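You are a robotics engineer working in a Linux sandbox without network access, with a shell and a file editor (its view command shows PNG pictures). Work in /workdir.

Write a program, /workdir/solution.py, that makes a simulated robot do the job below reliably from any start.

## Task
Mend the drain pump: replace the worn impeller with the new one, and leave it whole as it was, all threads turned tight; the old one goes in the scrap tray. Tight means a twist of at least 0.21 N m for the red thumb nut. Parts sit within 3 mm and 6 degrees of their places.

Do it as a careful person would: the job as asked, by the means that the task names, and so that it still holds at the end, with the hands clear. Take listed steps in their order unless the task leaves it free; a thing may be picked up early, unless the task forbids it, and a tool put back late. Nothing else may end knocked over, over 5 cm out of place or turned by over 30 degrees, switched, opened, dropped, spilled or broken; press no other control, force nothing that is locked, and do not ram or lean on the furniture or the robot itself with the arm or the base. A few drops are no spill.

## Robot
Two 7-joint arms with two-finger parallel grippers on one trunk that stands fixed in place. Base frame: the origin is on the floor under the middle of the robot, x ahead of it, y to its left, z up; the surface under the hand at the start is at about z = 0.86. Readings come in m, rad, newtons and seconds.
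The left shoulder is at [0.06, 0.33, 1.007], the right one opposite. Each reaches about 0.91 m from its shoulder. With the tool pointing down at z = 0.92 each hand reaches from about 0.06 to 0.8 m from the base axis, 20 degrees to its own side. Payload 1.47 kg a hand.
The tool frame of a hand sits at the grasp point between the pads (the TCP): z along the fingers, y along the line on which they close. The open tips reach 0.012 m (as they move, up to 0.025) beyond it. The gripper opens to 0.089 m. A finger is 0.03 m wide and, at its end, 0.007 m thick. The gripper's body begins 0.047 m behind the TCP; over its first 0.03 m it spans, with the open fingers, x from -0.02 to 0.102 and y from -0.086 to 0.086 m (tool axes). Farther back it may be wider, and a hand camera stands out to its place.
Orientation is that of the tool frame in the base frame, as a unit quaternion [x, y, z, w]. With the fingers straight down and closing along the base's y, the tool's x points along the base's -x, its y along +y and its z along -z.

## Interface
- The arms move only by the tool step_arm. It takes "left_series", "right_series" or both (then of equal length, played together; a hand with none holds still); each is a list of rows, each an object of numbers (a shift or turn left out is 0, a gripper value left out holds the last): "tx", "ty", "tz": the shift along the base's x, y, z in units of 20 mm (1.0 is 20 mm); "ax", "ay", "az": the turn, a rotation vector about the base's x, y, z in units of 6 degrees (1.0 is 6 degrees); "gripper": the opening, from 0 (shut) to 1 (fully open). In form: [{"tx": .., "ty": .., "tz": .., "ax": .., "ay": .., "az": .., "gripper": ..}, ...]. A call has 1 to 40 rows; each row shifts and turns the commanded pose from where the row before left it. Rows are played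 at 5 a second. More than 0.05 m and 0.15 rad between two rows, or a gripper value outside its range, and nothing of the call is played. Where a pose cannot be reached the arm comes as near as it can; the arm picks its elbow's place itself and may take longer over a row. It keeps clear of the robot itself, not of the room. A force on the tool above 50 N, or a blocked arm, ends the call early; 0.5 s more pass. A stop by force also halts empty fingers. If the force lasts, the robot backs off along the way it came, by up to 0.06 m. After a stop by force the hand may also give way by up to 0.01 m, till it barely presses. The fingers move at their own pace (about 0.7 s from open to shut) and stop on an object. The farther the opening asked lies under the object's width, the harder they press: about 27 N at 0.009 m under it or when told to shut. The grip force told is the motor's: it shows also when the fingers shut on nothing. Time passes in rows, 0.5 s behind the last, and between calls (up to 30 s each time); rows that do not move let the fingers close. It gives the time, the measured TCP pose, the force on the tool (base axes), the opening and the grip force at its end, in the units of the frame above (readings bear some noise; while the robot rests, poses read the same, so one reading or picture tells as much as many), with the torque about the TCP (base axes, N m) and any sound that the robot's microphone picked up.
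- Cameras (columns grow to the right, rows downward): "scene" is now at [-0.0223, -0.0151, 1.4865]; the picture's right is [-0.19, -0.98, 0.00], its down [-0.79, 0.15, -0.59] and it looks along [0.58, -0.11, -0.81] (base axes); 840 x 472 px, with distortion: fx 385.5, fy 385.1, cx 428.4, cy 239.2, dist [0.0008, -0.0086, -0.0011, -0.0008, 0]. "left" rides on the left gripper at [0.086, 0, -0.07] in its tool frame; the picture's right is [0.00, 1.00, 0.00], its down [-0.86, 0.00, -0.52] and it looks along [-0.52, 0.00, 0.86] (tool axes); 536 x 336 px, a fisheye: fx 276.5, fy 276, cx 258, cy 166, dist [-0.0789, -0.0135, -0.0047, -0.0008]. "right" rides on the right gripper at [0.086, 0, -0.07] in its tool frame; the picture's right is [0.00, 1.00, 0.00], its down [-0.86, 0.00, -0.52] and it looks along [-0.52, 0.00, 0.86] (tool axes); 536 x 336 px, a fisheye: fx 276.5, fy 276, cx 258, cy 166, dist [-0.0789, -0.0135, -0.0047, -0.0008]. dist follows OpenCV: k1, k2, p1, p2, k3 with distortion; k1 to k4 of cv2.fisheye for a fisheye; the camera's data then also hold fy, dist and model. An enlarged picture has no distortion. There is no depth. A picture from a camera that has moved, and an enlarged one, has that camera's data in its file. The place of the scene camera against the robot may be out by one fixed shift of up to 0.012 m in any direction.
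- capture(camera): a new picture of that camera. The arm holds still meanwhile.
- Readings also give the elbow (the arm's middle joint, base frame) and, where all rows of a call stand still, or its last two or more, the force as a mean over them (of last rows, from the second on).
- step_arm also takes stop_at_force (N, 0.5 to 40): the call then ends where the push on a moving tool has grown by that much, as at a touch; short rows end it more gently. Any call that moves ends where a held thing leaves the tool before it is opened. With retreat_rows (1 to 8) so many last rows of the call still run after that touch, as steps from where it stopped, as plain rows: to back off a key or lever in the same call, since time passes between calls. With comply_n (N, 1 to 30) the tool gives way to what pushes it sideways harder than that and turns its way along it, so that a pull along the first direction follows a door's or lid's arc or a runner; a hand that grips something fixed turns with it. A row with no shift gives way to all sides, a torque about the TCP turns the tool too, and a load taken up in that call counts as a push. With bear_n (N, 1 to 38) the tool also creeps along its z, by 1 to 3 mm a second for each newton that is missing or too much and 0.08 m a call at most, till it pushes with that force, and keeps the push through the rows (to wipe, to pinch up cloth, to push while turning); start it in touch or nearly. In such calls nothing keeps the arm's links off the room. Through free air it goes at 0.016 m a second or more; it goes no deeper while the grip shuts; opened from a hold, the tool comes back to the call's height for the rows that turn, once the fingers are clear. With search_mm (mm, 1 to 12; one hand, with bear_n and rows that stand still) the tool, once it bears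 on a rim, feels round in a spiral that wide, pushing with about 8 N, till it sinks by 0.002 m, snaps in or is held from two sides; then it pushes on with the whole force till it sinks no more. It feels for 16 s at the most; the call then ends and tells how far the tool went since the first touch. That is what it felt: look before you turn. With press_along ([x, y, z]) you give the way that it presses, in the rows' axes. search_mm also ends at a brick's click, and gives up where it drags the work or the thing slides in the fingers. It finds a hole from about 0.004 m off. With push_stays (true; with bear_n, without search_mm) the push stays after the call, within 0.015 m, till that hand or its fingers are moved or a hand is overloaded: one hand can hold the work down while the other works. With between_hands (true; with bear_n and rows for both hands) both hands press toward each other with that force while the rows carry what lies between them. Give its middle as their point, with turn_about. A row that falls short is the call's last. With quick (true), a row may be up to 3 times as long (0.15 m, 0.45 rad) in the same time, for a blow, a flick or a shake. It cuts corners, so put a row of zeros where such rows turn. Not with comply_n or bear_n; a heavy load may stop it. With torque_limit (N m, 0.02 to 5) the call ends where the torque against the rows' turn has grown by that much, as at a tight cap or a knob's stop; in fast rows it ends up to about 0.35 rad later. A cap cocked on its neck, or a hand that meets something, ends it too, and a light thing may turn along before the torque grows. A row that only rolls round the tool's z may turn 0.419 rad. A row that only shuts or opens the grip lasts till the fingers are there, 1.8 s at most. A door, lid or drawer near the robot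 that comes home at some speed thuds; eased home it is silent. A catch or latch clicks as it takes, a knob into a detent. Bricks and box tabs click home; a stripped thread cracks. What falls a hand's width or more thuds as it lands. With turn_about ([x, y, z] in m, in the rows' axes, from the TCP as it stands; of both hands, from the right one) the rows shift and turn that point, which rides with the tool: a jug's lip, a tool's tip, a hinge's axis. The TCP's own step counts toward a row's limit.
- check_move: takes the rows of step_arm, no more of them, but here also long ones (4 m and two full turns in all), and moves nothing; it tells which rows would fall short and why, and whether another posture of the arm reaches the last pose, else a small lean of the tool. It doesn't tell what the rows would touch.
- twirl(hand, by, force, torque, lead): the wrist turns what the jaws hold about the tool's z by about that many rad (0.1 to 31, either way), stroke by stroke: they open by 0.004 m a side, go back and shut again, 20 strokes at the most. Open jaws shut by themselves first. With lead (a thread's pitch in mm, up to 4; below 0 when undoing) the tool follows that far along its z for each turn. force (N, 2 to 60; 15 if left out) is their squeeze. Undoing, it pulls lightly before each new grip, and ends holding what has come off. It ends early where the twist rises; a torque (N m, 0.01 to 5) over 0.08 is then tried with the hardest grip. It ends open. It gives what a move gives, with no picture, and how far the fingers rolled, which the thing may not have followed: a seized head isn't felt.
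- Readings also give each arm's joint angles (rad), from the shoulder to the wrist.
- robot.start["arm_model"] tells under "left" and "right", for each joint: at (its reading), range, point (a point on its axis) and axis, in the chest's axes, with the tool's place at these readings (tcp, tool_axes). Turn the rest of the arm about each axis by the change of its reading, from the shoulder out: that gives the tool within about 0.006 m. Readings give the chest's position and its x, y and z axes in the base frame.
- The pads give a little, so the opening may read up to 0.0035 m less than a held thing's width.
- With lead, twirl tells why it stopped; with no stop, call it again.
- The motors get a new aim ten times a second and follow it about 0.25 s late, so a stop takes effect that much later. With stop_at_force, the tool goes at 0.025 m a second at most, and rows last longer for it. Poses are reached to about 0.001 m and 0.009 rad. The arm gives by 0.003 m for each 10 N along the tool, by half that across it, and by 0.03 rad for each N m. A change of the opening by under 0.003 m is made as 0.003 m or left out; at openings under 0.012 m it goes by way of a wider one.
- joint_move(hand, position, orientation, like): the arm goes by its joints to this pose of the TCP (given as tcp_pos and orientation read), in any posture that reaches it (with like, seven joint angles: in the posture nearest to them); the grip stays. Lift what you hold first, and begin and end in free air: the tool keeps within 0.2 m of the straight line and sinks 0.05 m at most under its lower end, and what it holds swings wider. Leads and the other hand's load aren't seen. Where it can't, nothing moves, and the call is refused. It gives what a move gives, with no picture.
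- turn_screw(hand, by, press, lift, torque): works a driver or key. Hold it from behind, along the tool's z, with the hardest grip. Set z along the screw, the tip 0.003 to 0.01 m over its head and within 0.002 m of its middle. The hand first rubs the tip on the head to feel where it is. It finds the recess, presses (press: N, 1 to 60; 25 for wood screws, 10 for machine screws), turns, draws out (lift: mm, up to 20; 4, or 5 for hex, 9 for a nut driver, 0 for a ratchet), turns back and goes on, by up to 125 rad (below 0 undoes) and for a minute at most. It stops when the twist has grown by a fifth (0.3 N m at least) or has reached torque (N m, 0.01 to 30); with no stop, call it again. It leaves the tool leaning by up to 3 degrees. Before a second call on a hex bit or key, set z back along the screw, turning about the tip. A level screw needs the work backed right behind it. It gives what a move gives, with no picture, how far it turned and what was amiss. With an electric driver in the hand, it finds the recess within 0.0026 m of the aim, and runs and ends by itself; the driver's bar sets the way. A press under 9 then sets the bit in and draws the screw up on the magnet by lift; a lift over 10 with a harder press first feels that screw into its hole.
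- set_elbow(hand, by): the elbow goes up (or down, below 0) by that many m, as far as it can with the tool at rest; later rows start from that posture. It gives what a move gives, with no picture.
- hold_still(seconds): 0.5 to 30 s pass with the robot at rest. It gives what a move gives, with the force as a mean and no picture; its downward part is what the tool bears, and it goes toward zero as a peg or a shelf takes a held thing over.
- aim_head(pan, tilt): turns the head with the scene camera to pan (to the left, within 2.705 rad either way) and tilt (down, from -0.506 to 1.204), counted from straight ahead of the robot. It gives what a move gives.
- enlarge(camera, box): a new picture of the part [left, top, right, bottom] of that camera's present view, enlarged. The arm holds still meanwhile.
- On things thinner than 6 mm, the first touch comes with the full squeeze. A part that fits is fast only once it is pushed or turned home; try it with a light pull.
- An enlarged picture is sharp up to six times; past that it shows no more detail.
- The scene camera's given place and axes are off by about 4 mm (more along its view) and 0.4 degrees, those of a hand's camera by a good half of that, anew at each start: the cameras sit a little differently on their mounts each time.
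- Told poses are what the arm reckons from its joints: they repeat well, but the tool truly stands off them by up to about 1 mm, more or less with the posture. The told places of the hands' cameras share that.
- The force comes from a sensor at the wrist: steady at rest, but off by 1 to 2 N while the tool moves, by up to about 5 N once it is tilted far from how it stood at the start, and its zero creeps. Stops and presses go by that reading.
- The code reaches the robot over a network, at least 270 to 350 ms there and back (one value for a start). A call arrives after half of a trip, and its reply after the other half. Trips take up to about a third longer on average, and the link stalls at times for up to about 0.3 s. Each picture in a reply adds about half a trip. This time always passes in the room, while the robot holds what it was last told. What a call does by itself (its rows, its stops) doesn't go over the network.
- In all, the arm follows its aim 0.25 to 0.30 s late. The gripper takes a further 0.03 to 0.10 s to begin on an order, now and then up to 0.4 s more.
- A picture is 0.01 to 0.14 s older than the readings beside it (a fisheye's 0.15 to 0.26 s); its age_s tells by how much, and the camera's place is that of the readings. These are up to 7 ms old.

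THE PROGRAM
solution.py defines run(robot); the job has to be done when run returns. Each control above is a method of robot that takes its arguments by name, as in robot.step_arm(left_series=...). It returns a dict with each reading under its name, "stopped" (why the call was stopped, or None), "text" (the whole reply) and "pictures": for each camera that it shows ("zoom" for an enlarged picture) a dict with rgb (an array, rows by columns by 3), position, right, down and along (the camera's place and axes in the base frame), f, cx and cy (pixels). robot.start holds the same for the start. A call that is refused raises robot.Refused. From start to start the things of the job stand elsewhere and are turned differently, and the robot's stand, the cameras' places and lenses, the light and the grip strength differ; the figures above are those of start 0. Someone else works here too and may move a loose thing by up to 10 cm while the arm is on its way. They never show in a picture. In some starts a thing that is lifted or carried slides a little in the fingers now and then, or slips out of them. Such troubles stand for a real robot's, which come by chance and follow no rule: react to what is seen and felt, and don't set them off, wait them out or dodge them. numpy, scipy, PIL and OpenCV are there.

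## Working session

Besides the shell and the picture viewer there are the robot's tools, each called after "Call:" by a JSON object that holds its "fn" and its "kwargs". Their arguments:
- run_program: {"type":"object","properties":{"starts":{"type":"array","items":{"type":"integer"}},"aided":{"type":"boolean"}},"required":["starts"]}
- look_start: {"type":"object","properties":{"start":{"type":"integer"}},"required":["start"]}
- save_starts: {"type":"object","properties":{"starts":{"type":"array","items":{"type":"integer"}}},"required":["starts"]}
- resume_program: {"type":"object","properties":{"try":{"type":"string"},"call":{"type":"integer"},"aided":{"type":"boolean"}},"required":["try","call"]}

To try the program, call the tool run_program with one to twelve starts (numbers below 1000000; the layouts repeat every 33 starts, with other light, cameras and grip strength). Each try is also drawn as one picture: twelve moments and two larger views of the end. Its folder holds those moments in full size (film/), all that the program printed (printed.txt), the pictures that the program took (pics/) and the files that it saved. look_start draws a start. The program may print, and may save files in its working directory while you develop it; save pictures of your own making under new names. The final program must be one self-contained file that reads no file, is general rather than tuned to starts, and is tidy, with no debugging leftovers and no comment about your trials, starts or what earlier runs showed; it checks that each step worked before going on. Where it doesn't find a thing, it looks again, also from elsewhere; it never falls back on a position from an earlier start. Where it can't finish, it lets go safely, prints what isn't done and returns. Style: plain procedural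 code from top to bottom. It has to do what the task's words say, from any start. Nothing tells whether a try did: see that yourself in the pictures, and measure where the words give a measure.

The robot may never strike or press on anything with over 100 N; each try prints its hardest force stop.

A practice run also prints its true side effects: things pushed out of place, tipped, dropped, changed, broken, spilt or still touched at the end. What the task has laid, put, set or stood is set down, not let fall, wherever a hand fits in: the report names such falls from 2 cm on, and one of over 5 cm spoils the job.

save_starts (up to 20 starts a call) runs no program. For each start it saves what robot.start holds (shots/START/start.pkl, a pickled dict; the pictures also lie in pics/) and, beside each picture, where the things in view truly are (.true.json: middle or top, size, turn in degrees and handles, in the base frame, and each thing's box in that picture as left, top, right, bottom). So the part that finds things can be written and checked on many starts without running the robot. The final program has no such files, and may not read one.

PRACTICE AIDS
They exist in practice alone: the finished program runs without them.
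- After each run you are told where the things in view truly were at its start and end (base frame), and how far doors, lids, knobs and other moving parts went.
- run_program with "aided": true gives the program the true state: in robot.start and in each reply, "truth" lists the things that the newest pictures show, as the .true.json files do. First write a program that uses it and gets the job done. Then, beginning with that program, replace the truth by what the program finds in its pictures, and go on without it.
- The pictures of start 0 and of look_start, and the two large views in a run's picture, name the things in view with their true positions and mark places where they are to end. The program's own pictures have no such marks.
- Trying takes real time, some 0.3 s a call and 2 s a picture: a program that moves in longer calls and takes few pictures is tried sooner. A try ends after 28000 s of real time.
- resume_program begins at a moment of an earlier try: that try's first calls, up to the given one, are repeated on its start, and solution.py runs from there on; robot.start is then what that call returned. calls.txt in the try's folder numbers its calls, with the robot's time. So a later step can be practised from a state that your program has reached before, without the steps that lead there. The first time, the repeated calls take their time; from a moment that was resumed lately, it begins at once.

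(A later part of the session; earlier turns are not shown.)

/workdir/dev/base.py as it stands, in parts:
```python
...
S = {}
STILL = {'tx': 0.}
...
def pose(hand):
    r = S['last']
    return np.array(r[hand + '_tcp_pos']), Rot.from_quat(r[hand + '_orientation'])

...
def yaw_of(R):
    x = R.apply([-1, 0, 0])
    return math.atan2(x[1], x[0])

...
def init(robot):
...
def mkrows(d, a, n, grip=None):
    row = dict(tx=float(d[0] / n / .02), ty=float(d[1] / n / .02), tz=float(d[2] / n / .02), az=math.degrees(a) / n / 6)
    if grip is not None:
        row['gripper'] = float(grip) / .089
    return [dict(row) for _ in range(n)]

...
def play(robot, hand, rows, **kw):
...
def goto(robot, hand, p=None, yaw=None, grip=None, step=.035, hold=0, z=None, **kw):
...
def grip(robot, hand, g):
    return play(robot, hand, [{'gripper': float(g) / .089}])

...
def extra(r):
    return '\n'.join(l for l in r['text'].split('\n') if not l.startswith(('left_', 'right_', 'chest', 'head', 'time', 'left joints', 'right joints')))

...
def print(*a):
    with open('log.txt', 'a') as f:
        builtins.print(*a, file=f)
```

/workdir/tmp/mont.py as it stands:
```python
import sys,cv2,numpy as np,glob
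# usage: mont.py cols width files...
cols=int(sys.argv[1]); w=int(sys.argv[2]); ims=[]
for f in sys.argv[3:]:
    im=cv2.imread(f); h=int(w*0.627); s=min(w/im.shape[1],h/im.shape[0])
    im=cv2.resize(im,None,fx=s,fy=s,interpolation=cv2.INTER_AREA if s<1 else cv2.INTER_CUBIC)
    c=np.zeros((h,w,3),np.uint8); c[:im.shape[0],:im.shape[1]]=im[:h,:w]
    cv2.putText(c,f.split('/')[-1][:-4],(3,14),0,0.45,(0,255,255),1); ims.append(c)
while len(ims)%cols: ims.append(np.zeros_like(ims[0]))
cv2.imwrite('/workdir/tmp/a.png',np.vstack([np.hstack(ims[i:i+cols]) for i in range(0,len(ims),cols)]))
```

Call:
{"fn": "resume_program", "kwargs": {"try": "runs/009_start4", "call": 153, "aided": true}}

```text
start 4: the program ran to its end; ended at 414 s after 48 calls; force stops 0; side effects: drain impeller is still touched; picture: runs/010_start4/film.png
truly, at the start (base frame, m): drain pump motor middle [0.386, -0.179, 0.934], turned -77.0 degrees; new impeller middle [0.308, 0.022, 0.877], turned 84.0 degrees; pump cover middle [0.375, -0.181, 0.976], turned -77.0 degrees; red thumb nut middle [0.374, -0.127, 0.995], turned -77.0 degrees; red thumb nut middle [0.397, -0.231, 0.995], turned -77.0 degrees; drain scrap top [0.435, 0.06, 0.864], turned 90.0 degrees; scrap tray middle [0.435, 0.06, 0.866], turned 90.0 degrees; spares dish middle [0.308, 0.022, 0.866], turned 84.0 degrees; silver bangle middle [0.55, 0.09, 0.864], turned 90.0 degrees; button back middle [0.529, -0.021, 0.862], turned 90.0 degrees; button back middle [0.518, -0.066, 0.862], turned 90.0 degrees; folded glasses middle [0.55, 0.23, 0.881], turned -100.0 degrees; cloth button shell middle [0.588, -0.002, 0.862], turned 90.0 degrees; cloth button shell middle [0.572, -0.048, 0.862], turned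 90.0 degrees; button press ram middle [0.73, -0.12, 1.123], slid to -0.0 (shut 0.0, open 0.092); button back middle [0.547, -0.099, 0.862], turned 90.0 degrees
truly, at the end (base frame, m): drain pump motor middle [0.386, -0.179, 0.934], turned -78.0 degrees; new impeller middle [0.385, -0.179, 0.943], turned 84.0 degrees; lint strainer middle [0.269, -0.27, 0.883], turned -28.0 degrees; pump cover middle [0.291, 0.167, 0.898], turned -78.0 degrees; red thumb nut middle [0.25, -0.118, 0.868], turned 28.0 degrees; red thumb nut middle [0.25, -0.199, 0.868], turned 60.0 degrees; worn impeller middle [0.435, 0.061, 0.877], turned -34.0 degrees; drain scrap top [0.435, 0.06, 0.864], turned 90.0 degrees; button back middle [0.526, -0.156, 0.862], turned 90.0 degrees; button back middle [0.518, -0.066, 0.862], turned 90.0 degrees; button back middle [0.547, -0.099, 0.862], turned 90.0 degrees; cloth button shell middle [0.581, -0.133, 0.862], turned 90.0 degrees; button back middle [0.529, -0.021, 0.862], turned 90.0 degrees; empty bobbin middle [0.59, -0.25, 0.866], turned 90.0 degrees; spares dish middle [0.308, 0.022, 0.866], turned 84.0 degrees; cloth button shell middle [0.572, -0.048, 0.862], turned 90.0 degrees
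truly, parts that move: button press ram slides from 0 (shut) to 92 (open) mm: -0 at the start, -0 to -0 on the way, -0 at the end; ironing press dial turns from 0 (shut) to 150 (open) degrees: 0 at the start, 0 to 0 on the way, 0 at the end; ultrasonic cleaner start button slides from 0 (shut) to 3 (open) mm: -0 at the start, -0 to -0 on the way, -0 at the end
```

```bash
cd /workdir; R=$(ls -d runs/* | tail -1); cut -c1-320 $R/log.txt; tail -1 $R/calls.txt; python3 tmp/mont.py 3 600 $(ls $R/pics/*.png | tail -n +2)
```

```text
up [ 0.3856 -0.1797  0.9757] [-0.2, 0.3, -3.4] 0.0139 
up [ 0.3854 -0.1799  0.9772] [-0.2, 0.3, -3.8] 0.0139 
up [ 0.3856 -0.1799  0.9788] [-0.1, 0.6, -4.1] 0.0139 
up [ 0.3855 -0.1801  0.9799] [0.0, 0.4, -4.2] 0.0139 
up [ 0.3856 -0.1798  0.9816] [-0.3, 0.5, -4.2] 0.0139 
up [ 0.3854 -0.18    0.9836] [0.1, 0.5, -4.4] 0.0139 
up [ 0.3856 -0.1799  0.9842] [0.3, 0.3, -4.4] 0.0139 
up [ 0.3853 -0.1801  0.986 ] [-0.3, 0.2, -0.3] 0.0139 
     [('drain pump motor', [0.386, -0.179, 0.934], [0.16, 0.11, 0.148], -78.0, 0), ('new impeller', [0.308, 0.022, 0.877], [0.054, 0.054, 0.026], 84.0, 0), ('worn impeller', [0.385, -0.179, 0.959], [0.054, 0.054, 0.026], -78.0, 0)]
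 t=359.8 p=[ 0.385  -0.1795  1.0711] yaw=-78.0 F=[0.0, 0.4, -0.3] T=[-0.07, 0.01, 0.0] gap=0.0139 gf=26.9 j7=-1.323 stop=
down t=368.4 p=[0.4352 0.0605 0.9046] yaw=-34.3 F=[-0.3, 0.2, 0.4] T=[-0.05, -0.06, 0.0] gap=0.0139 gf=26.9 j7=-1.703 stop=stopped in row 11 (right hand): the force on the tool changed by as mu
     [('drain pump motor', [0.386, -0.179, 0.934], [0.16, 0.11, 0.148], -78.0, 0), ('new impeller', [0.308, 0.022, 0.877], [0.054, 0.054, 0.026], 84.0, 0), ('worn impeller', [0.435, 0.061, 0.877], [0.054, 0.054, 0.026], -34.0, 0)]
new t=378.2 p=[0.3077 0.022  0.9043] yaw=-34.3 F=[0.0, 0.3, -0.1] T=[-0.06, -0.01, 0.0] gap=0.0135 gf=27.7 j7=-1.597 stop=
     [('drain pump motor', [0.386, -0.179, 0.934], [0.16, 0.11, 0.148], -78.0, 0), ('new impeller', [0.385, -0.179, 0.968], [0.054, 0.054, 0.026], 84.0, 0), ('worn impeller', [0.435, 0.061, 0.877], [0.054, 0.054, 0.026], -34.0, 0)]
dn [ 0.3855 -0.1791  0.9933] [-0.3, 0.2, -0.5] 0.0135 
dn [ 0.3855 -0.179   0.9911] [-0.5, 0.3, -0.7] 0.0135 
dn [ 0.3857 -0.179   0.9891] [-0.3, 0.5, 0.0] 0.0135 
dn [ 0.3856 -0.1791  0.987 ] [-0.2, 0.5, -0.2] 0.0135 
dn [ 0.3855 -0.1793  0.9848] [0.0, 0.5, -0.6] 0.0135 
dn [ 0.3858 -0.1791  0.9841] [0.3, 0.4, 2.2] 0.0135 
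dn [ 0.386  -0.1789  0.9822] [0.1, 0.5, 2.5] 0.0135 
dn [ 0.3861 -0.179   0.9801] [-0.1, 0.3, 2.5] 0.0135 
dn [ 0.3861 -0.1788  0.9783] [-0.4, 0.3, 2.4] 0.0135 
dn [ 0.3862 -0.1787  0.9765] [0.1, 0.4, 2.2] 0.0135 
dn [ 0.386  -0.1787  0.974 ] [-0.8, 0.7, 2.5] 0.0135 
dn [ 0.3864 -0.1785  0.9721] [-0.2, 0.4, 2.8] 0.0135 
dn [ 0.3857 -0.1787  0.9704] [-0.7, 0.7, 3.3] 0.0135 
dn [ 0.3857 -0.1787  0.9704] [-1.9, -0.2, 6.2] 0.0135 
dn [ 0.3857 -0.1786  0.9704] [-3.6, -0.9, 10.5] 0.0135 
dn [ 0.3857 -0.1786  0.9704] [-5.3, -1.8, 14.1] 0.0135 
     [('drain pump motor', [0.386, -0.179, 0.934], [0.16, 0.11, 0.148], -78.0, 0), ('new impeller', [0.385, -0.179, 0.943], [0.054, 0.054, 0.026], 84.0, 0), ('worn impeller', [0.435, 0.061, 0.877], [0.054, 0.054, 0.026], -34.0, 0)]
201 413.5 s capture
```

View /workdir/tmp/a.png

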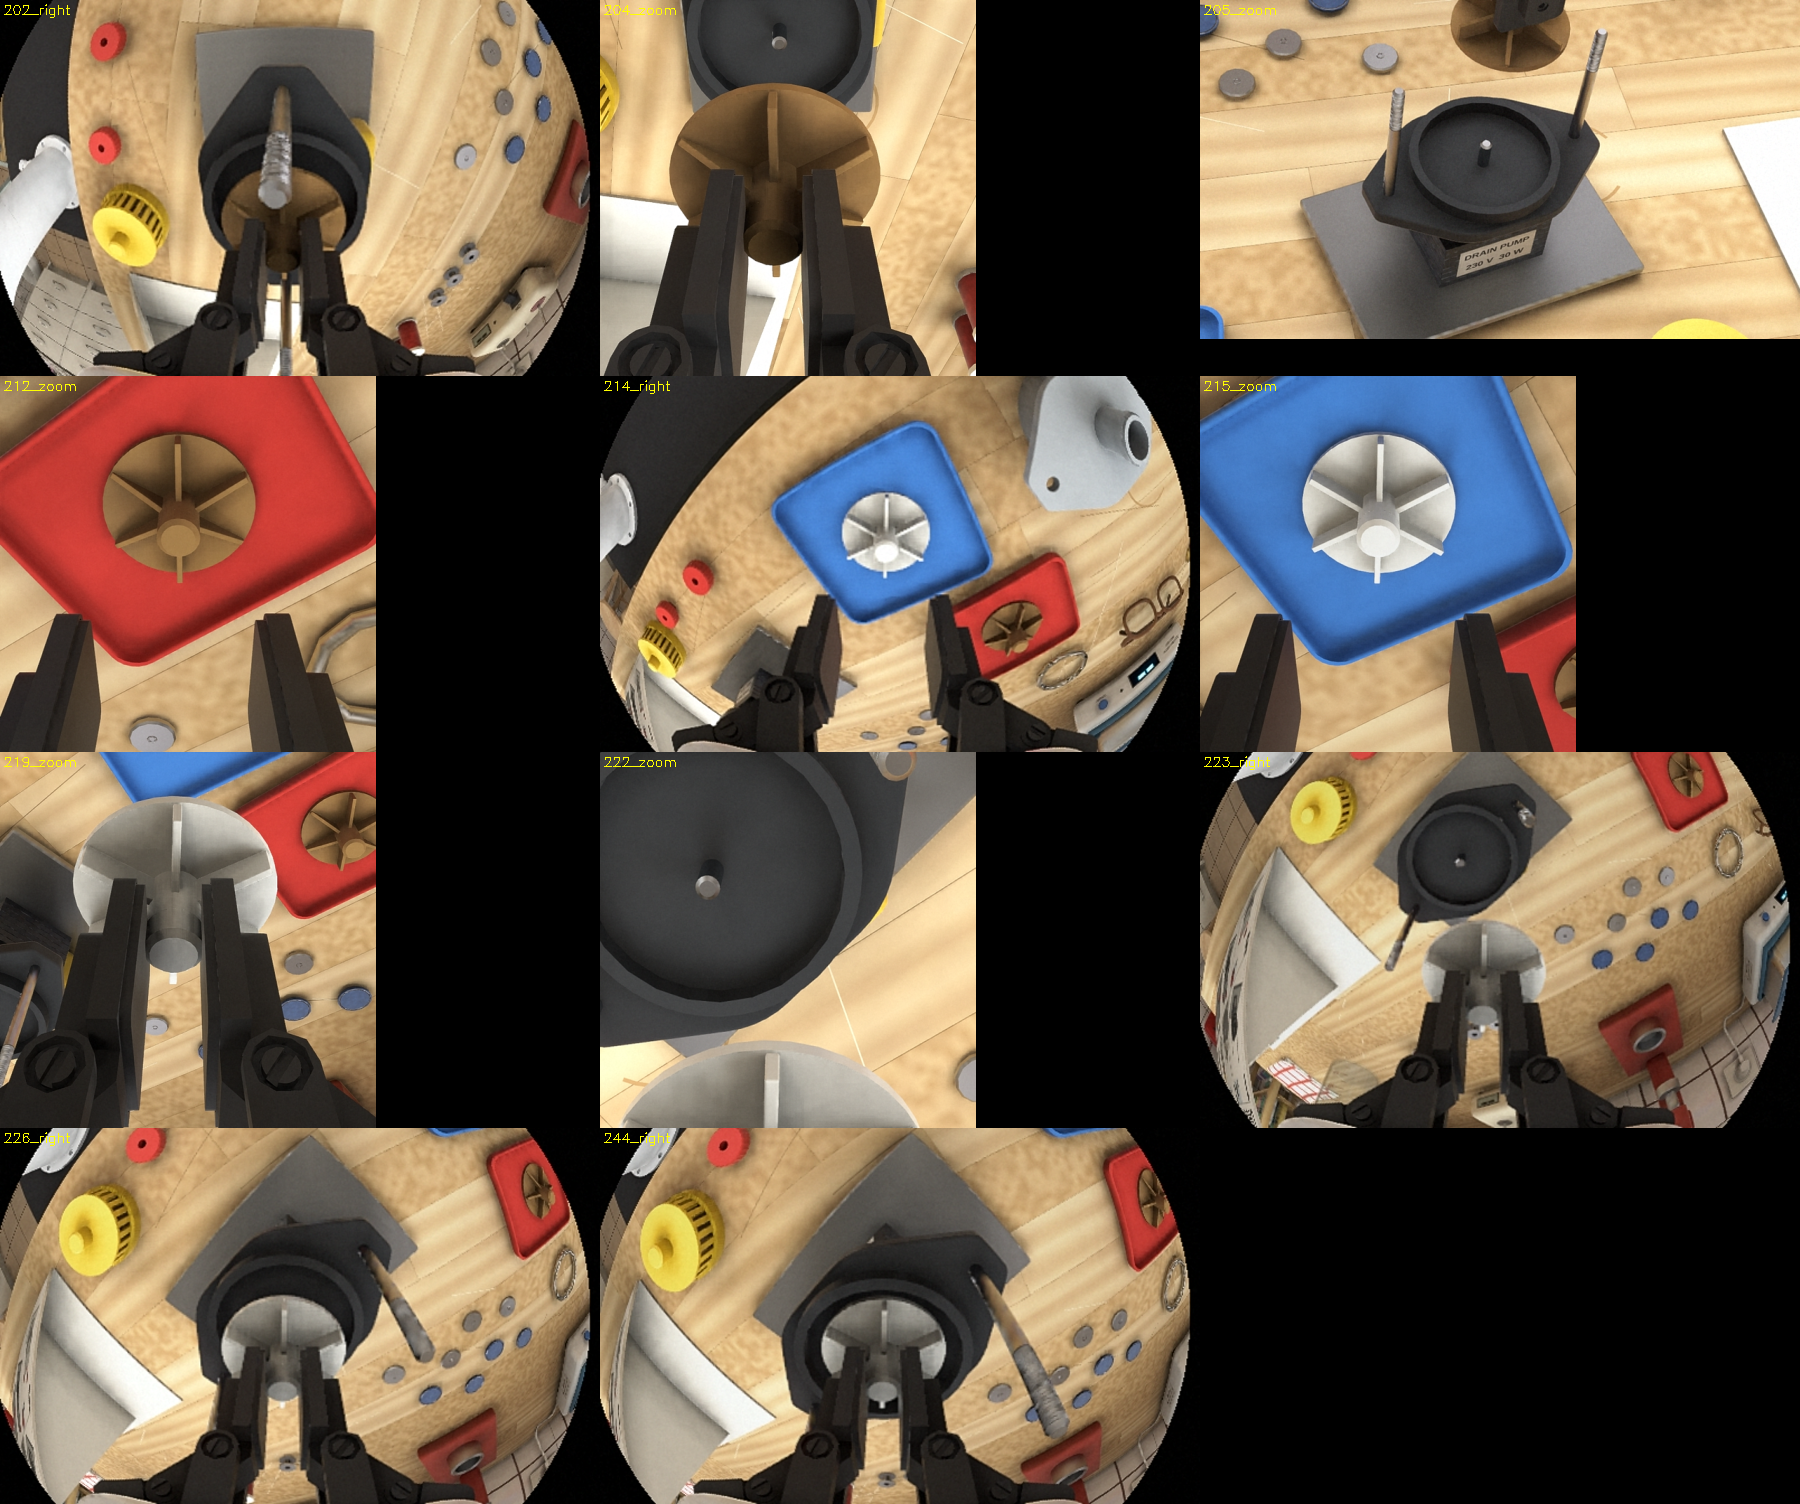

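```bash
cd /workdir && cat > dev/e1.py <<'E'
def fz(H, tag=''):
    r = S['last']; print(tag, np.round(pose(H)[0], 4), round(math.degrees(yaw_of(pose(H)[1])), 1), r[H + '_contact_force'], r[H + '_ft_torque'], r[H + '_finger_gap'], r[H + '_grasp_force'], extra(r)[:110])

def tq(robot, H, W):
    r = robot.capture(camera=H)
    print('    ', [(t['name'][:8], t.get('centre'), t.get('yaw'), t.get('tilt')) for t in r['truth'] if any(w in t['name'] for w in W)])

def run(robot):
    init(robot)
    H = 'right'
    grip(robot, H, .035); goto(robot, H, z=1.06)
    robot.enlarge(camera=H, box=[170, 100, 350, 240])
    goto(robot, H, [.2692, -.27, 1.06], -.5); goto(robot, H, z=.9186, step=.02); grip(robot, H, .005)
    goto(robot, H, z=1.08); robot.enlarge(camera=H, box=[170, 130, 350, 290])
    goto(robot, H, [.386 + .002, -.179, 1.08], -.6); goto(robot, H, z=1.005, step=.02)
    for i in range(10):
        play(robot, H, [{'tz': -.1}] + [STILL]); fz(H, 'str')
        if S['last'][H + '_contact_force'][2] > 5: break
    tq(robot, H, ('strain', 'motor'))
    grip(robot, H, .035); goto(robot, H, z=1.08); tq(robot, H, ('strain', 'motor'))
    goto(robot, H, [.3009, .1697, 1.08], -.3, grip=.05); goto(robot, H, z=.94, step=.02); grip(robot, H, .01)
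    goto(robot, H, z=1.10); robot.enlarge(camera=H, box=[110, 90, 410, 310])
    goto(robot, H, [.386 + .0015, -.179, 1.10]); goto(robot, H, z=1.06, step=.01); tq(robot, H, ('cover', 'motor'))
    for i in range(22):
        play(robot, H, [{'tz': -.1}] + [STILL]); fz(H, 'cov')
        if S['last'][H + '_contact_force'][2] > 5: break
    tq(robot, H, ('cover', 'motor'))
    grip(robot, H, .05); goto(robot, H, z=1.08); tq(robot, H, ('cover', 'motor'))
    goto(robot, H, [.25, -.199, 1.08], -.3, grip=.045); goto(robot, H, z=.888, step=.02); grip(robot, H, .02)
    goto(robot, H, z=1.06); goto(robot, H, [.397 + .001, -.231, 1.06]); goto(robot, H, z=1.042, step=.005)
    tq(robot, H, ('nut', 'motor'))
    for i in range(14):
        play(robot, H, [{'tz': -.1}] + [STILL]); fz(H, 'nut')
        if S['last'][H + '_contact_force'][2] > 3: break
    tq(robot, H, ('nut', 'motor'))
    for i in range(10):
        play(robot, H, mkrows([0, 0, -.0006], -3.6, 12), torque_limit=.12); fz(H, 'screw')
        tq(robot, H, ('nut', 'motor'))
        if S['last']['stopped']: break
        play(robot, H, [{'gripper': .43}, STILL] + mkrows([0, 0, 0], 3.6, 9) + [{'gripper': .22}, STILL])
E
cat dev/base.py dev/e1.py > solution.py
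```

```text
(no output)
```

Call:
{"fn": "resume_program", "kwargs": {"try": "runs/010_start4", "call": 201, "aided": true}}

```text
start 4: the program ran to its end; ended at 489 s after 48 calls; force stops 0; side effects: drain cover is still touched; drain nut1 is still touched; picture: runs/011_start4/film.png
truly, at the start (base frame, m): drain pump motor middle [0.386, -0.179, 0.934], turned -77.0 degrees; new impeller middle [0.308, 0.022, 0.877], turned 84.0 degrees; pump cover middle [0.375, -0.181, 0.976], turned -77.0 degrees; red thumb nut middle [0.374, -0.127, 0.995], turned -77.0 degrees; red thumb nut middle [0.397, -0.231, 0.995], turned -77.0 degrees; drain scrap top [0.435, 0.06, 0.864], turned 90.0 degrees; scrap tray middle [0.435, 0.06, 0.866], turned 90.0 degrees; spares dish middle [0.308, 0.022, 0.866], turned 84.0 degrees; silver bangle middle [0.55, 0.09, 0.864], turned 90.0 degrees; button back middle [0.529, -0.021, 0.862], turned 90.0 degrees; button back middle [0.518, -0.066, 0.862], turned 90.0 degrees; folded glasses middle [0.55, 0.23, 0.881], turned -100.0 degrees; cloth button shell middle [0.588, -0.002, 0.862], turned 90.0 degrees; cloth button shell middle [0.572, -0.048, 0.862], turned 90.0 degrees; button press ram middle [0.73, -0.12, 1.123], slid to -0.0 (shut 0.0, open 0.092); button back middle [0.547, -0.099, 0.862], turned 90.0 degrees
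truly, at the end (base frame, m): drain pump motor middle [0.386, -0.179, 0.934], turned -78.0 degrees; new impeller middle [0.385, -0.179, 0.943], turned 84.0 degrees; lint strainer middle [0.385, -0.18, 0.953], turned -31.0 degrees; pump cover middle [0.393, -0.168, 0.992], turned -85.0 degrees; red thumb nut middle [0.25, -0.118, 0.868], turned 28.0 degrees; red thumb nut middle [0.399, -0.231, 1.024], turned -62.0 degrees; worn impeller middle [0.435, 0.061, 0.877], turned -34.0 degrees; drain scrap top [0.435, 0.06, 0.864], turned 90.0 degrees; button back middle [0.526, -0.156, 0.862], turned 90.0 degrees; empty bobbin middle [0.59, -0.25, 0.866], turned 90.0 degrees; empty bobbin middle [0.59, -0.285, 0.866], turned 90.0 degrees; button back middle [0.547, -0.099, 0.862], turned 90.0 degrees; button back middle [0.518, -0.066, 0.862], turned 90.0 degrees; cloth button shell middle [0.581, -0.133, 0.862], turned 90.0 degrees; empty bobbin middle [0.59, -0.32, 0.866], turned 90.0 degrees; red thread spool middle [0.58, -0.38, 0.885], turned 90.0 degrees
truly, parts that move: button press ram slides from 0 (shut) to 92 (open) mm: -0 at the start, -0 to -0 on the way, -0 at the end; ironing press dial turns from 0 (shut) to 150 (open) degrees: 0 at the start, 0 to 0 on the way, 0 at the end
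```

```bash
cd /workdir; R=$(ls -d runs/* | tail -1); cut -c1-230 $R/log.txt; tail -1 $R/calls.txt
```

```text
str [ 0.3882 -0.1791  0.9955] -34.6 [0.0, 0.0, 0.8] [0.0, 0.0, 0.01] 0.0158 23.2 
str [ 0.3878 -0.1789  0.9954] -34.6 [0.8, -0.6, 3.1] [0.0, -0.07, -0.02] 0.0158 22.8 
str [ 0.3882 -0.1788  0.9954] -34.6 [-1.9, -0.8, 7.3] [-0.23, 0.0, -0.04] 0.0158 23.9 
     [('drain pu', [0.386, -0.179, 0.934], -78.0, 0), ('lint str', [0.389, -0.179, 0.961], -36.0, 0)]
     [('drain pu', [0.386, -0.179, 0.934], -78.0, 0), ('lint str', [0.384, -0.179, 0.957], -36.0, 8)]
     [('drain pu', [0.386, -0.179, 0.934], -78.0, 0), ('pump cov', [0.377, -0.182, 1.016], -79.0, 0)]
cov [ 0.3873 -0.1796  1.0505] -17.2 [0.0, 0.5, -1.0] [-0.08, -0.01, -0.01] 0.0248 27.9 
cov [ 0.3876 -0.1797  1.0483] -17.2 [0.1, 0.5, -0.7] [-0.08, 0.01, -0.01] 0.0248 28.2 
cov [ 0.3877 -0.1797  1.046 ] -17.2 [-0.2, 0.4, -1.0] [-0.06, -0.04, 0.0] 0.0248 27.7 
cov [ 0.3879 -0.1796  1.0445] -17.2 [0.1, 0.2, -1.3] [-0.04, 0.01, 0.01] 0.0248 27.6 
cov [ 0.3878 -0.1796  1.042 ] -17.2 [0.0, 0.2, -1.3] [-0.04, -0.01, 0.0] 0.0248 28.2 
cov [ 0.388  -0.1797  1.0406] -17.2 [0.3, 0.1, -0.9] [0.0, 0.02, 0.0] 0.0248 28.2 
cov [ 0.3881 -0.1796  1.0405] -17.2 [-1.1, -0.3, 3.3] [-0.05, 0.06, -0.01] 0.0248 27.8 
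cov [ 0.3881 -0.1796  1.0405] -17.2 [-0.1, -0.8, 6.0] [-0.14, 0.05, 0.01] 0.0248 28.6 
     [('drain pu', [0.386, -0.179, 0.934], -78.0, 0), ('pump cov', [0.378, -0.182, 1.004], -79.0, 0)]
     [('drain pu', [0.386, -0.179, 0.934], -78.0, 0), ('pump cov', [0.379, -0.182, 1.006], -79.0, 11)]
     [('drain pu', [0.386, -0.179, 0.934], -78.0, 0), ('red thum', [0.25, -0.118, 0.868], 28.0, 0), ('red thum', [0.397, -0.231, 1.023], 60.0, 0)]
nut [ 0.3984 -0.2312  1.0401] -17.2 [-4.8, -1.6, 13.9] [-0.04, 0.22, 0.03] 0.0271 22.3 
     [('drain pu', [0.386, -0.179, 0.934], -78.0, 0), ('red thum', [0.25, -0.118, 0.868], 28.0, 0), ('red thum', [0.397, -0.231, 1.023], 60.0, 0)]
screw [ 0.3985 -0.2316  1.0399] -139.1 [0.1, 0.9, 0.7] [-0.14, 0.02, 0.01] 0.0271 21.9 stopped in row 9 (right hand): the torque grew by the amount asked; the commanded pose is now the measured one
     [('drain pu', [0.386, -0.179, 0.934], -78.0, 0), ('red thum', [0.25, -0.118, 0.868], 28.0, 0), ('red thum', [0.399, -0.231, 1.024], -62.0, 0)]
249 488.2 s capture
```

```bash
cd /workdir && cat >> dev/base.py <<'E'

def fz(H, tag=''):
    r = S['last']; print(tag, np.round(pose(H)[0], 4), round(math.degrees(yaw_of(pose(H)[1])), 1), r[H + '_contact_force'], r[H + '_ft_torque'], r[H + '_finger_gap'], r[H + '_grasp_force'], extra(r)[:70])

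def tq(robot, H, W):
    r = robot.capture(camera=H)
    print('    ', [(t['name'][:8], t.get('centre'), t.get('yaw'), t.get('tilt')) for t in r['truth'] if any(w in t['name'] for w in W)])
    return r

def settle(robot, H, xy):
    for i in range(3):
        e = np.array(xy) - pose(H)[0][:2]
        if np.abs(e).max() < .0003: break
        play(robot, H, mkrows([e[0], e[1], 0], 0, 1))
E
cat > dev/e1.py <<'E'
def run(robot):
    init(robot)
    H = 'right'
    grip(robot, H, .035); goto(robot, H, z=1.06)
    goto(robot, H, [.2692, -.27, 1.06], -.5); goto(robot, H, z=.9186, step=.02); grip(robot, H, .005)
    goto(robot, H, z=1.08)
    goto(robot, H, [.3855, -.179, 1.08], -.6); goto(robot, H, z=1.005, step=.02); settle(robot, H, [.3852, -.179])
    goto(robot, H, z=.98, step=.002, stop_at_force=3); fz(H, 'str')
    tq(robot, H, ('strain', 'motor'))
    grip(robot, H, .035); goto(robot, H, z=1.08)
    goto(robot, H, [.3009, .1697, 1.08], -.3, grip=.05); goto(robot, H, z=.94, step=.02); grip(robot, H, .01)
    goto(robot, H, z=1.10)
    goto(robot, H, [.386, -.179, 1.10], -.3 + .015); goto(robot, H, z=1.05, step=.01); settle(robot, H, [.3857, -.179]); tq(robot, H, ('cover', 'motor'))
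    goto(robot, H, z=1.01, step=.002, stop_at_force=4); fz(H, 'cov')
    tq(robot, H, ('cover', 'motor'))
    grip(robot, H, .05); goto(robot, H, z=1.08); tq(robot, H, ('cover', 'motor'))
    goto(robot, H, [.25, -.199, 1.08], -.3, grip=.045); goto(robot, H, z=.888, step=.02); grip(robot, H, .02)
    goto(robot, H, z=1.06); goto(robot, H, [.397, -.231, 1.06]); goto(robot, H, z=1.042, step=.005); settle(robot, H, [.3972, -.2306])
    goto(robot, H, z=1.01, step=.002, stop_at_force=2); fz(H, 'nut')
    tq(robot, H, ('nut', 'motor'))
    play(robot, H, [{'tz': -.03}, STILL]); fz(H, 'press')
    for i in range(13):
        play(robot, H, mkrows([0, 0, -.00057], -3.6, 12), torque_limit=.12); fz(H, 'screw')
        if i % 3 == 0: tq(robot, H, ('nut', 'motor'))
        if S['last']['stopped']: break
        play(robot, H, [{'gripper': .43}, STILL] + mkrows([0, 0, 0], 3.6, 9) + [{'gripper': .22}, STILL])
    tq(robot, H, ('nut', 'motor'))
E
cat dev/base.py dev/e1.py > solution.py
```

```text
(no output)
```

Call:
{"fn": "resume_program", "kwargs": {"try": "runs/010_start4", "call": 201, "aided": true}}

```text
start 4: the program ran to its end; ended at 589 s after 74 calls; force stops 0; side effects: none; picture: runs/012_start4/film.png
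truly, at the start (base frame, m): drain pump motor middle [0.386, -0.179, 0.934], turned -77.0 degrees; new impeller middle [0.308, 0.022, 0.877], turned 84.0 degrees; pump cover middle [0.375, -0.181, 0.976], turned -77.0 degrees; red thumb nut middle [0.374, -0.127, 0.995], turned -77.0 degrees; red thumb nut middle [0.397, -0.231, 0.995], turned -77.0 degrees; drain scrap top [0.435, 0.06, 0.864], turned 90.0 degrees; scrap tray middle [0.435, 0.06, 0.866], turned 90.0 degrees; spares dish middle [0.308, 0.022, 0.866], turned 84.0 degrees; silver bangle middle [0.55, 0.09, 0.864], turned 90.0 degrees; button back middle [0.529, -0.021, 0.862], turned 90.0 degrees; button back middle [0.518, -0.066, 0.862], turned 90.0 degrees; folded glasses middle [0.55, 0.23, 0.881], turned -100.0 degrees; cloth button shell middle [0.588, -0.002, 0.862], turned 90.0 degrees; cloth button shell middle [0.572, -0.048, 0.862], turned 90.0 degrees; button press ram middle [0.73, -0.12, 1.123], slid to -0.0 (shut 0.0, open 0.092); button back middle [0.547, -0.099, 0.862], turned 90.0 degrees
truly, at the end (base frame, m): drain pump motor middle [0.386, -0.179, 0.934], turned -78.0 degrees; new impeller middle [0.385, -0.179, 0.943], turned 84.0 degrees; lint strainer middle [0.385, -0.18, 0.953], turned -33.0 degrees; pump cover middle [0.375, -0.181, 0.976], turned -78.0 degrees; red thumb nut middle [0.25, -0.118, 0.868], turned 28.0 degrees; red thumb nut middle [0.397, -0.231, 1.001], turned 126.0 degrees; worn impeller middle [0.435, 0.061, 0.877], turned -34.0 degrees; drain scrap top [0.435, 0.06, 0.864], turned 90.0 degrees; button back middle [0.526, -0.156, 0.862], turned 90.0 degrees; empty bobbin middle [0.59, -0.25, 0.866], turned 90.0 degrees; empty bobbin middle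 [0.59, -0.285, 0.866], turned 90.0 degrees; button back middle [0.547, -0.099, 0.862], turned 90.0 degrees; button back middle [0.518, -0.066, 0.862], turned 90.0 degrees; cloth button shell middle [0.581, -0.133, 0.862], turned 90.0 degrees; empty bobbin middle [0.59, -0.32, 0.866], turned 90.0 degrees; red thread spool middle [0.58, -0.38, 0.885], turned 90.0 degrees
truly, parts that move: button press ram slides from 0 (shut) to 92 (open) mm: -0 at the start, -0 to -0 on the way, -0 at the end; ironing press dial turns from 0 (shut) to 150 (open) degrees: 0 at the start, 0 to 0 on the way, 0 at the end
```

```bash
cd /workdir; R=$(ls -d runs/* | tail -1); cut -c1-200 $R/log.txt; tail -1 $R/calls.txt
```

```text
str [ 0.385  -0.1784  0.9952] -34.2 [0.3, 0.2, -0.6] [-0.04, 0.01, 0.01] 0.0158 21.2 stopped in row 4 (right hand): the force on the tool changed by as muc
     [('drain pu', [0.386, -0.179, 0.934], -78.0, 0), ('lint str', [0.384, -0.178, 0.961], -35.0, 1)]
     [('drain pu', [0.386, -0.179, 0.934], -78.0, 0), ('pump cov', [0.374, -0.181, 1.008], -77.0, 0)]
cov [ 0.3859 -0.1791  1.0198] -16.6 [0.3, 0.4, -0.3] [-0.07, 0.05, 0.0] 0.0248 28.3 stopped in row 18 (right hand): the force on the tool changed by as mu
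     [('drain pu', [0.386, -0.179, 0.934], -78.0, 0), ('pump cov', [0.374, -0.181, 0.977], -78.0, 0)]
     [('drain pu', [0.386, -0.179, 0.934], -78.0, 0), ('pump cov', [0.374, -0.181, 0.977], -78.0, 2)]
nut [ 0.3971 -0.2298  1.035 ] -17.0 [-0.2, 0.1, -0.4] [-0.05, -0.07, 0.0] 0.0271 22.1 stopped in row 6 (right hand): the force on the tool changed by as muc
     [('drain pu', [0.386, -0.179, 0.934], -78.0, 0), ('red thum', [0.25, -0.118, 0.868], 28.0, 0), ('red thum', [0.397, -0.23, 1.015], 60.0, 0)]
press [ 0.3971 -0.2298  1.0351] -17.0 [-0.1, 0.5, -0.1] [-0.08, -0.02, 0.0] 0.0271 22.1 
screw [ 0.3969 -0.2297  1.0347] 136.9 [0.3, 0.2, -0.3] [-0.03, 0.05, 0.0] 0.0271 21.6 
     [('drain pu', [0.386, -0.179, 0.934], -78.0, 0), ('red thum', [0.25, -0.118, 0.868], 28.0, 0), ('red thum', [0.397, -0.231, 1.015], -146.0, 0)]
screw [ 0.3971 -0.2306  1.0345] 136.5 [-0.2, 0.5, -0.2] [-0.08, -0.04, -0.01] 0.0191 0.1 
screw [ 0.397  -0.231   1.0345] 136.4 [-0.1, 0.2, -0.1] [-0.03, -0.02, 0.01] 0.0191 0.1 
screw [ 0.3966 -0.2304  1.0348] 136.1 [-0.1, 0.6, -0.5] [-0.09, -0.01, 0.0] 0.0191 0.1 
     [('drain pu', [0.386, -0.179, 0.934], -78.0, 0), ('red thum', [0.25, -0.118, 0.868], 28.0, 0), ('red thum', [0.397, -0.231, 1.001], -171.0, 0)]
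screw [ 0.3971 -0.2303  1.0347] 136.5 [0.4, 0.1, -0.6] [-0.02, 0.05, -0.01] 0.0191 0.0 
screw [ 0.3967 -0.2294  1.0345] 136.6 [-0.2, 0.7, -0.8] [-0.1, -0.04, 0.0] 0.0191 0.1 
screw [ 0.397  -0.2308  1.0346] 136.5 [0.0, 0.4, -0.3] [-0.06, -0.01, -0.01] 0.0191 0.0 
     [('drain pu', [0.386, -0.179, 0.934], -78.0, 0), ('red thum', [0.25, -0.118, 0.868], 28.0, 0), ('red thum', [0.397, -0.231, 1.001], 165.0, 0)]
screw [ 0.3971 -0.2309  1.0351] 136.5 [-0.1, 1.0, -0.1] [-0.14, -0.02, 0.0] 0.0191 0.0 
screw [ 0.3963 -0.2298  1.0344] 136.2 [-0.4, 0.9, -0.8] [-0.13, -0.06, -0.01] 0.0191 0.0 
screw [ 0.3966 -0.2298  1.0348] 136.2 [-0.5, 0.5, -0.5] [-0.07, -0.08, 0.0] 0.0191 0.1 
     [('drain pu', [0.386, -0.179, 0.934], -78.0, 0), ('red thum', [0.25, -0.118, 0.868], 28.0, 0), ('red thum', [0.397, -0.231, 1.001], 145.0, 0)]
screw [ 0.3968 -0.2303  1.0345] 136.4 [-0.2, 0.3, -0.6] [-0.05, -0.03, 0.0] 0.0191 0.1 
screw [ 0.3973 -0.2306  1.0343] 136.3 [-0.5, 0.3, -0.4] [-0.04, -0.06, 0.0] 0.0191 0.0 
screw [ 0.3972 -0.2304  1.0346] 136.5 [0.2, 0.2, -0.3] [-0.03, 0.02, 0.0] 0.0191 0.0 
     [('drain pu', [0.386, -0.179, 0.934], -78.0, 0), ('red thum', [0.25, -0.118, 0.868], 28.0, 0), ('red thum', [0.397, -0.231, 1.001], 126.0, 0)]
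     [('drain pu', [0.386, -0.179, 0.934], -78.0, 0), ('red thum', [0.25, -0.118, 0.868], 28.0, 0), ('red thum', [0.397, -0.231, 1.001], 126.0, 0)]
275 588.9 s capture
```

```bash
cd /workdir && cat > dev/e1.py <<'E'
def seek(robot, H, tag, n=8, mm=4):
    t = S['last']['time']
    r = play(robot, H, [STILL] * 3, bear_n=n, search_mm=mm); fz(H, tag); print('     ', round(r['time'] - t, 1), extra(r))

def run(robot):
    init(robot)
    H = 'right'
    goto(robot, H, z=.995, step=.004)
    goto(robot, H, [.386 + .0015, -.179 + .0015, .99]); seek(robot, H, 'imp', 10)
    tq(robot, H, ('new', 'motor'))
    grip(robot, H, .035); goto(robot, H, z=1.06)
    goto(robot, H, [.2692, -.27, 1.06], -.5); goto(robot, H, z=.9186, step=.02); grip(robot, H, .005)
    goto(robot, H, z=1.08)
    goto(robot, H, [.3875, -.179, 1.08], -.6); goto(robot, H, z=1.0, step=.02)
    seek(robot, H, 'str')
    tq(robot, H, ('strain', 'motor'))
    grip(robot, H, .035); goto(robot, H, z=1.08)
    goto(robot, H, [.3009, .1697, 1.08], -.3, grip=.05); goto(robot, H, z=.94, step=.02); grip(robot, H, .01)
    goto(robot, H, z=1.10)
    goto(robot, H, [.3875, -.179, 1.10], -.3); goto(robot, H, z=1.045, step=.01)
    seek(robot, H, 'cov')
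    tq(robot, H, ('cover', 'motor'))
    grip(robot, H, .05); goto(robot, H, z=1.08); tq(robot, H, ('cover', 'motor'))
    goto(robot, H, [.25, -.199, 1.08], -.3, grip=.045); goto(robot, H, z=.888, step=.02); grip(robot, H, .02)
    goto(robot, H, z=1.06); goto(robot, H, [.3985, -.232, 1.06]); goto(robot, H, z=1.039, step=.005)
    seek(robot, H, 'nut', 5)
    tq(robot, H, ('nut', 'motor'))
    grip(robot, H, .038); goto(robot, H, [.397, -.2305, 1.0205]); grip(robot, H, .02)
    for i in range(13):
        play(robot, H, mkrows([0, 0, -.00057], -3.6, 12), torque_limit=.12); fz(H, 'screw')
        if i % 3 == 0: tq(robot, H, ('nut', 'motor'))
        if S['last']['stopped']: break
        play(robot, H, [{'gripper': .43}, STILL] + mkrows([0, 0, 0], 3.6, 9) + [{'gripper': .22}, STILL])
    tq(robot, H, ('nut', 'motor'))
E
cat dev/base.py dev/e1.py > solution.py
```

```text
(no output)
```

Call:
{"fn": "resume_program", "kwargs": {"try": "runs/010_start4", "call": 201, "aided": true}}

```text
start 4: the program ran to its end; ended at 510 s after 41 calls; force stops 0; side effects: drain cover is still touched; drain nut1 is still touched; picture: runs/013_start4/film.png
truly, at the start (base frame, m): drain pump motor middle [0.386, -0.179, 0.934], turned -77.0 degrees; new impeller middle [0.308, 0.022, 0.877], turned 84.0 degrees; pump cover middle [0.375, -0.181, 0.976], turned -77.0 degrees; red thumb nut middle [0.374, -0.127, 0.995], turned -77.0 degrees; red thumb nut middle [0.397, -0.231, 0.995], turned -77.0 degrees; drain scrap top [0.435, 0.06, 0.864], turned 90.0 degrees; scrap tray middle [0.435, 0.06, 0.866], turned 90.0 degrees; spares dish middle [0.308, 0.022, 0.866], turned 84.0 degrees; silver bangle middle [0.55, 0.09, 0.864], turned 90.0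 degrees; button back middle [0.529, -0.021, 0.862], turned 90.0 degrees; button back middle [0.518, -0.066, 0.862], turned 90.0 degrees; folded glasses middle [0.55, 0.23, 0.881], turned -100.0 degrees; cloth button shell middle [0.588, -0.002, 0.862], turned 90.0 degrees; cloth button shell middle [0.572, -0.048, 0.862], turned 90.0 degrees; button press ram middle [0.73, -0.12, 1.123], slid to -0.0 (shut 0.0, open 0.092); button back middle [0.547, -0.099, 0.862], turned 90.0 degrees
truly, at the end (base frame, m): drain pump motor middle [0.388, -0.182, 0.934], turned -81.0 degrees; new impeller middle [0.388, -0.182, 0.943], turned 81.0 degrees; lint strainer middle [0.388, -0.18, 0.953], turned -36.0 degrees; pump cover middle [0.382, -0.182, 0.997], turned -88.0 degrees; red thumb nut middle [0.25, -0.118, 0.868], turned 28.0 degrees; red thumb nut middle [0.397, -0.234, 1.008], turned 58.0 degrees; worn impeller middle [0.435, 0.061, 0.877], turned -34.0 degrees; drain scrap top [0.435, 0.06, 0.864], turned 90.0 degrees; button back middle [0.526, -0.156, 0.862], turned 90.0 degrees; empty bobbin middle [0.59, -0.25, 0.866], turned 90.0 degrees; empty bobbin middle [0.59, -0.285, 0.866], turned 90.0 degrees; button back middle [0.547, -0.099, 0.862], turned 90.0 degrees; empty bobbin middle [0.59, -0.32, 0.866], turned 90.0 degrees; button back middle [0.518, -0.066, 0.862], turned 90.0 degrees; cloth button shell middle [0.581, -0.133, 0.862], turned 90.0 degrees; red thread spool middle [0.58, -0.38, 0.885], turned 90.0 degrees
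truly, parts that move: button press ram slides from 0 (shut) to 92 (open) mm: -0 at the start, -0 to -0 on the way, -0 at the end; ironing press dial turns from 0 (shut) to 150 (open) degrees: 0 at the start, 0 to 0 on the way, 0 at the end
```

```bash
cd /workdir; R=$(ls -d runs/* | tail -1); cut -c1-330 $R/log.txt; tail -1 $R/calls.txt
```

```text
imp [ 0.3857 -0.1795  0.9702] -34.4 [-0.6, 0.1, 0.9] [-0.07, -0.05, 0.01] 0.0139 27.8 the right tool went since the first touch: [-0.0011, -0.0011, -0.0153]
      4.0 the right tool went since the first touch: [-0.0011, -0.0011, -0.0153]
stopped in row 3 (right hand): it sank and bears again, or is held from two sides; the commanded pose is now the measured one
     [('drain pu', [0.386, -0.179, 0.934], -78.0, 0), ('new impe', [0.386, -0.179, 0.943], 83.0, 0)]
str [ 0.3841 -0.1785  0.9884] -33.9 [0.2, 0.1, -0.3] [-0.12, -0.04, -0.01] 0.0158 25.0 the right tool went since the first touch: [-0.0046, 0.0001, -0.0084]

      10.6 the right tool went since the first touch: [-0.0046, 0.0001, -0.0084]
stopped in row 3 (right hand): it sank and bears again, or is held from two sides; the commanded pose is now the measured one
     [('drain pu', [0.386, -0.179, 0.934], -78.0, 0), ('lint str', [0.384, -0.178, 0.953], -33.0, 0)]
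cov [ 0.3928 -0.1837  1.0389] -18.7 [0.4, -0.9, 0.7] [0.1, -0.01, -0.02] 0.0241 28.0 the right tool went since the first touch: [0.0044, -0.0058, -0.0072]

      13.2 the right tool went since the first touch: [0.0044, -0.0058, -0.0072]
stopped in row 3 (right hand): it sank and bears again, or is held from two sides; the commanded pose is now the measured one
     [('drain pu', [0.388, -0.182, 0.934], -81.0, 0), ('pump cov', [0.38, -0.182, 0.998], -87.0, 10)]
     [('drain pu', [0.388, -0.182, 0.934], -81.0, 0), ('pump cov', [0.381, -0.182, 0.998], -88.0, 10)]
nut [ 0.3952 -0.2339  1.0304] -17.3 [0.3, -0.3, 0.3] [-0.03, 0.01, 0.0] 0.0277 21.7 the right tool went since the first touch: [-0.0033, -0.0019, -0.0062]
      7.3 the right tool went since the first touch: [-0.0033, -0.0019, -0.0062]
stopped in row 3 (right hand): it sank and bears again, or is held from two sides; the commanded pose is now the measured one
     [('drain pu', [0.388, -0.182, 0.934], -81.0, 0), ('red thum', [0.25, -0.118, 0.868], 28.0, 0), ('red thum', [0.396, -0.234, 1.01], 60.0, 0)]
screw [ 0.3977 -0.235   1.0284] -19.0 [0.0, -0.8, 0.2] [-0.06, -0.03, -0.01] 0.0271 22.0 stopped in row 2 (right hand): the torque grew by the amount asked; th
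     [('drain pu', [0.388, -0.182, 0.934], -81.0, 0), ('red thum', [0.25, -0.118, 0.868], 28.0, 0), ('red thum', [0.397, -0.234, 1.008], 58.0, 9)]
     [('drain pu', [0.388, -0.182, 0.934], -81.0, 0), ('red thum', [0.25, -0.118, 0.868], 28.0, 0), ('red thum', [0.397, -0.234, 1.008], 58.0, 9)]
242 509.7 s capture
```

```bash
cd /workdir && cat > dev/e1.py <<'E'
def run(robot):
    init(robot)
    H = 'right'
    grip(robot, H, .038); goto(robot, H, yaw=-.3); goto(robot, H, [.397, -.2305, 1.0215]); grip(robot, H, .02)
    for i in range(13):
        play(robot, H, mkrows([0, 0, -.00057], -3.6, 12), torque_limit=.12); fz(H, 'screw')
        if i % 3 == 0: tq(robot, H, ('nut', 'motor', 'cover'))
        if S['last']['stopped']: break
        play(robot, H, [{'gripper': .43}, STILL] + mkrows([0, 0, 0], 3.6, 9) + [{'gripper': .22}, STILL])
    tq(robot, H, ('nut', 'motor', 'cover'))
    play(robot, H, [{'gripper': 0}, STILL]); fz(H, 'hard')
    for i in range(14):
        play(robot, H, mkrows([0, 0, 0], -.04, 1) + [STILL] * 2); fz(H, 'tw')
        if i % 3 == 2: tq(robot, H, ('nut', 'motor'))
        if S['last'][H + '_ft_torque'][2] > .42: break
    tq(robot, H, ('nut', 'motor', 'cover'))
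E
cat dev/base.py dev/e1.py > solution.py
```

```text
(no output)
```

Call:
{"fn": "resume_program", "kwargs": {"try": "runs/012_start4", "call": 275, "aided": true}}

```text
start 4: the program ran to its end; ended at 710 s after 50 calls; force stops 0; side effects: drain nut1 is still touched; picture: runs/014_start4/film.png
truly, at the start (base frame, m): drain pump motor middle [0.386, -0.179, 0.934], turned -77.0 degrees; new impeller middle [0.308, 0.022, 0.877], turned 84.0 degrees; pump cover middle [0.375, -0.181, 0.976], turned -77.0 degrees; red thumb nut middle [0.374, -0.127, 0.995], turned -77.0 degrees; red thumb nut middle [0.397, -0.231, 0.995], turned -77.0 degrees; drain scrap top [0.435, 0.06, 0.864], turned 90.0 degrees; scrap tray middle [0.435, 0.06, 0.866], turned 90.0 degrees; spares dish middle [0.308, 0.022, 0.866], turned 84.0 degrees; silver bangle middle [0.55, 0.09, 0.864], turned 90.0 degrees; button back middle [0.529, -0.021, 0.862], turned 90.0 degrees; button back middle [0.518, -0.066, 0.862], turned 90.0 degrees; folded glasses middle [0.55, 0.23, 0.881], turned -100.0 degrees; cloth button shell middle [0.588, -0.002, 0.862], turned 90.0 degrees; cloth button shell middle [0.572, -0.048, 0.862], turned 90.0 degrees; button press ram middle [0.73, -0.12, 1.123], slid to -0.0 (shut 0.0, open 0.092); button back middle [0.547, -0.099, 0.862], turned 90.0 degrees
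truly, at the end (base frame, m): drain pump motor middle [0.386, -0.179, 0.934], turned -78.0 degrees; new impeller middle [0.385, -0.179, 0.943], turned 83.0 degrees; lint strainer middle [0.385, -0.18, 0.953], turned -33.0 degrees; pump cover middle [0.375, -0.182, 0.977], turned -78.0 degrees; red thumb nut middle [0.25, -0.118, 0.868], turned 28.0 degrees; red thumb nut middle [0.397, -0.231, 0.995], turned 108.0 degrees; worn impeller middle [0.435, 0.061, 0.877], turned -34.0 degrees; drain scrap top [0.435, 0.06, 0.864], turned 90.0 degrees; button back middle [0.526, -0.156, 0.862], turned 90.0 degrees; empty bobbin middle [0.59, -0.25, 0.866], turned 90.0 degrees; empty bobbin middle [0.59, -0.285, 0.866], turned 90.0 degrees; button back middle [0.547, -0.099, 0.862], turned 90.0 degrees; button back middle [0.518, -0.066, 0.862], turned 90.0 degrees; cloth button shell middle [0.581, -0.133, 0.862], turned 90.0 degrees; empty bobbin middle [0.59, -0.32, 0.866], turned 90.0 degrees; red thread spool middle [0.58, -0.38, 0.885], turned 90.0 degrees
truly, parts that move: button press ram slides from 0 (shut) to 92 (open) mm: -0 at the start, -0 to -0 on the way, -0 at the end; ironing press dial turns from 0 (shut) to 150 (open) degrees: 0 at the start, 0 to 0 on the way, 0 at the end
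```

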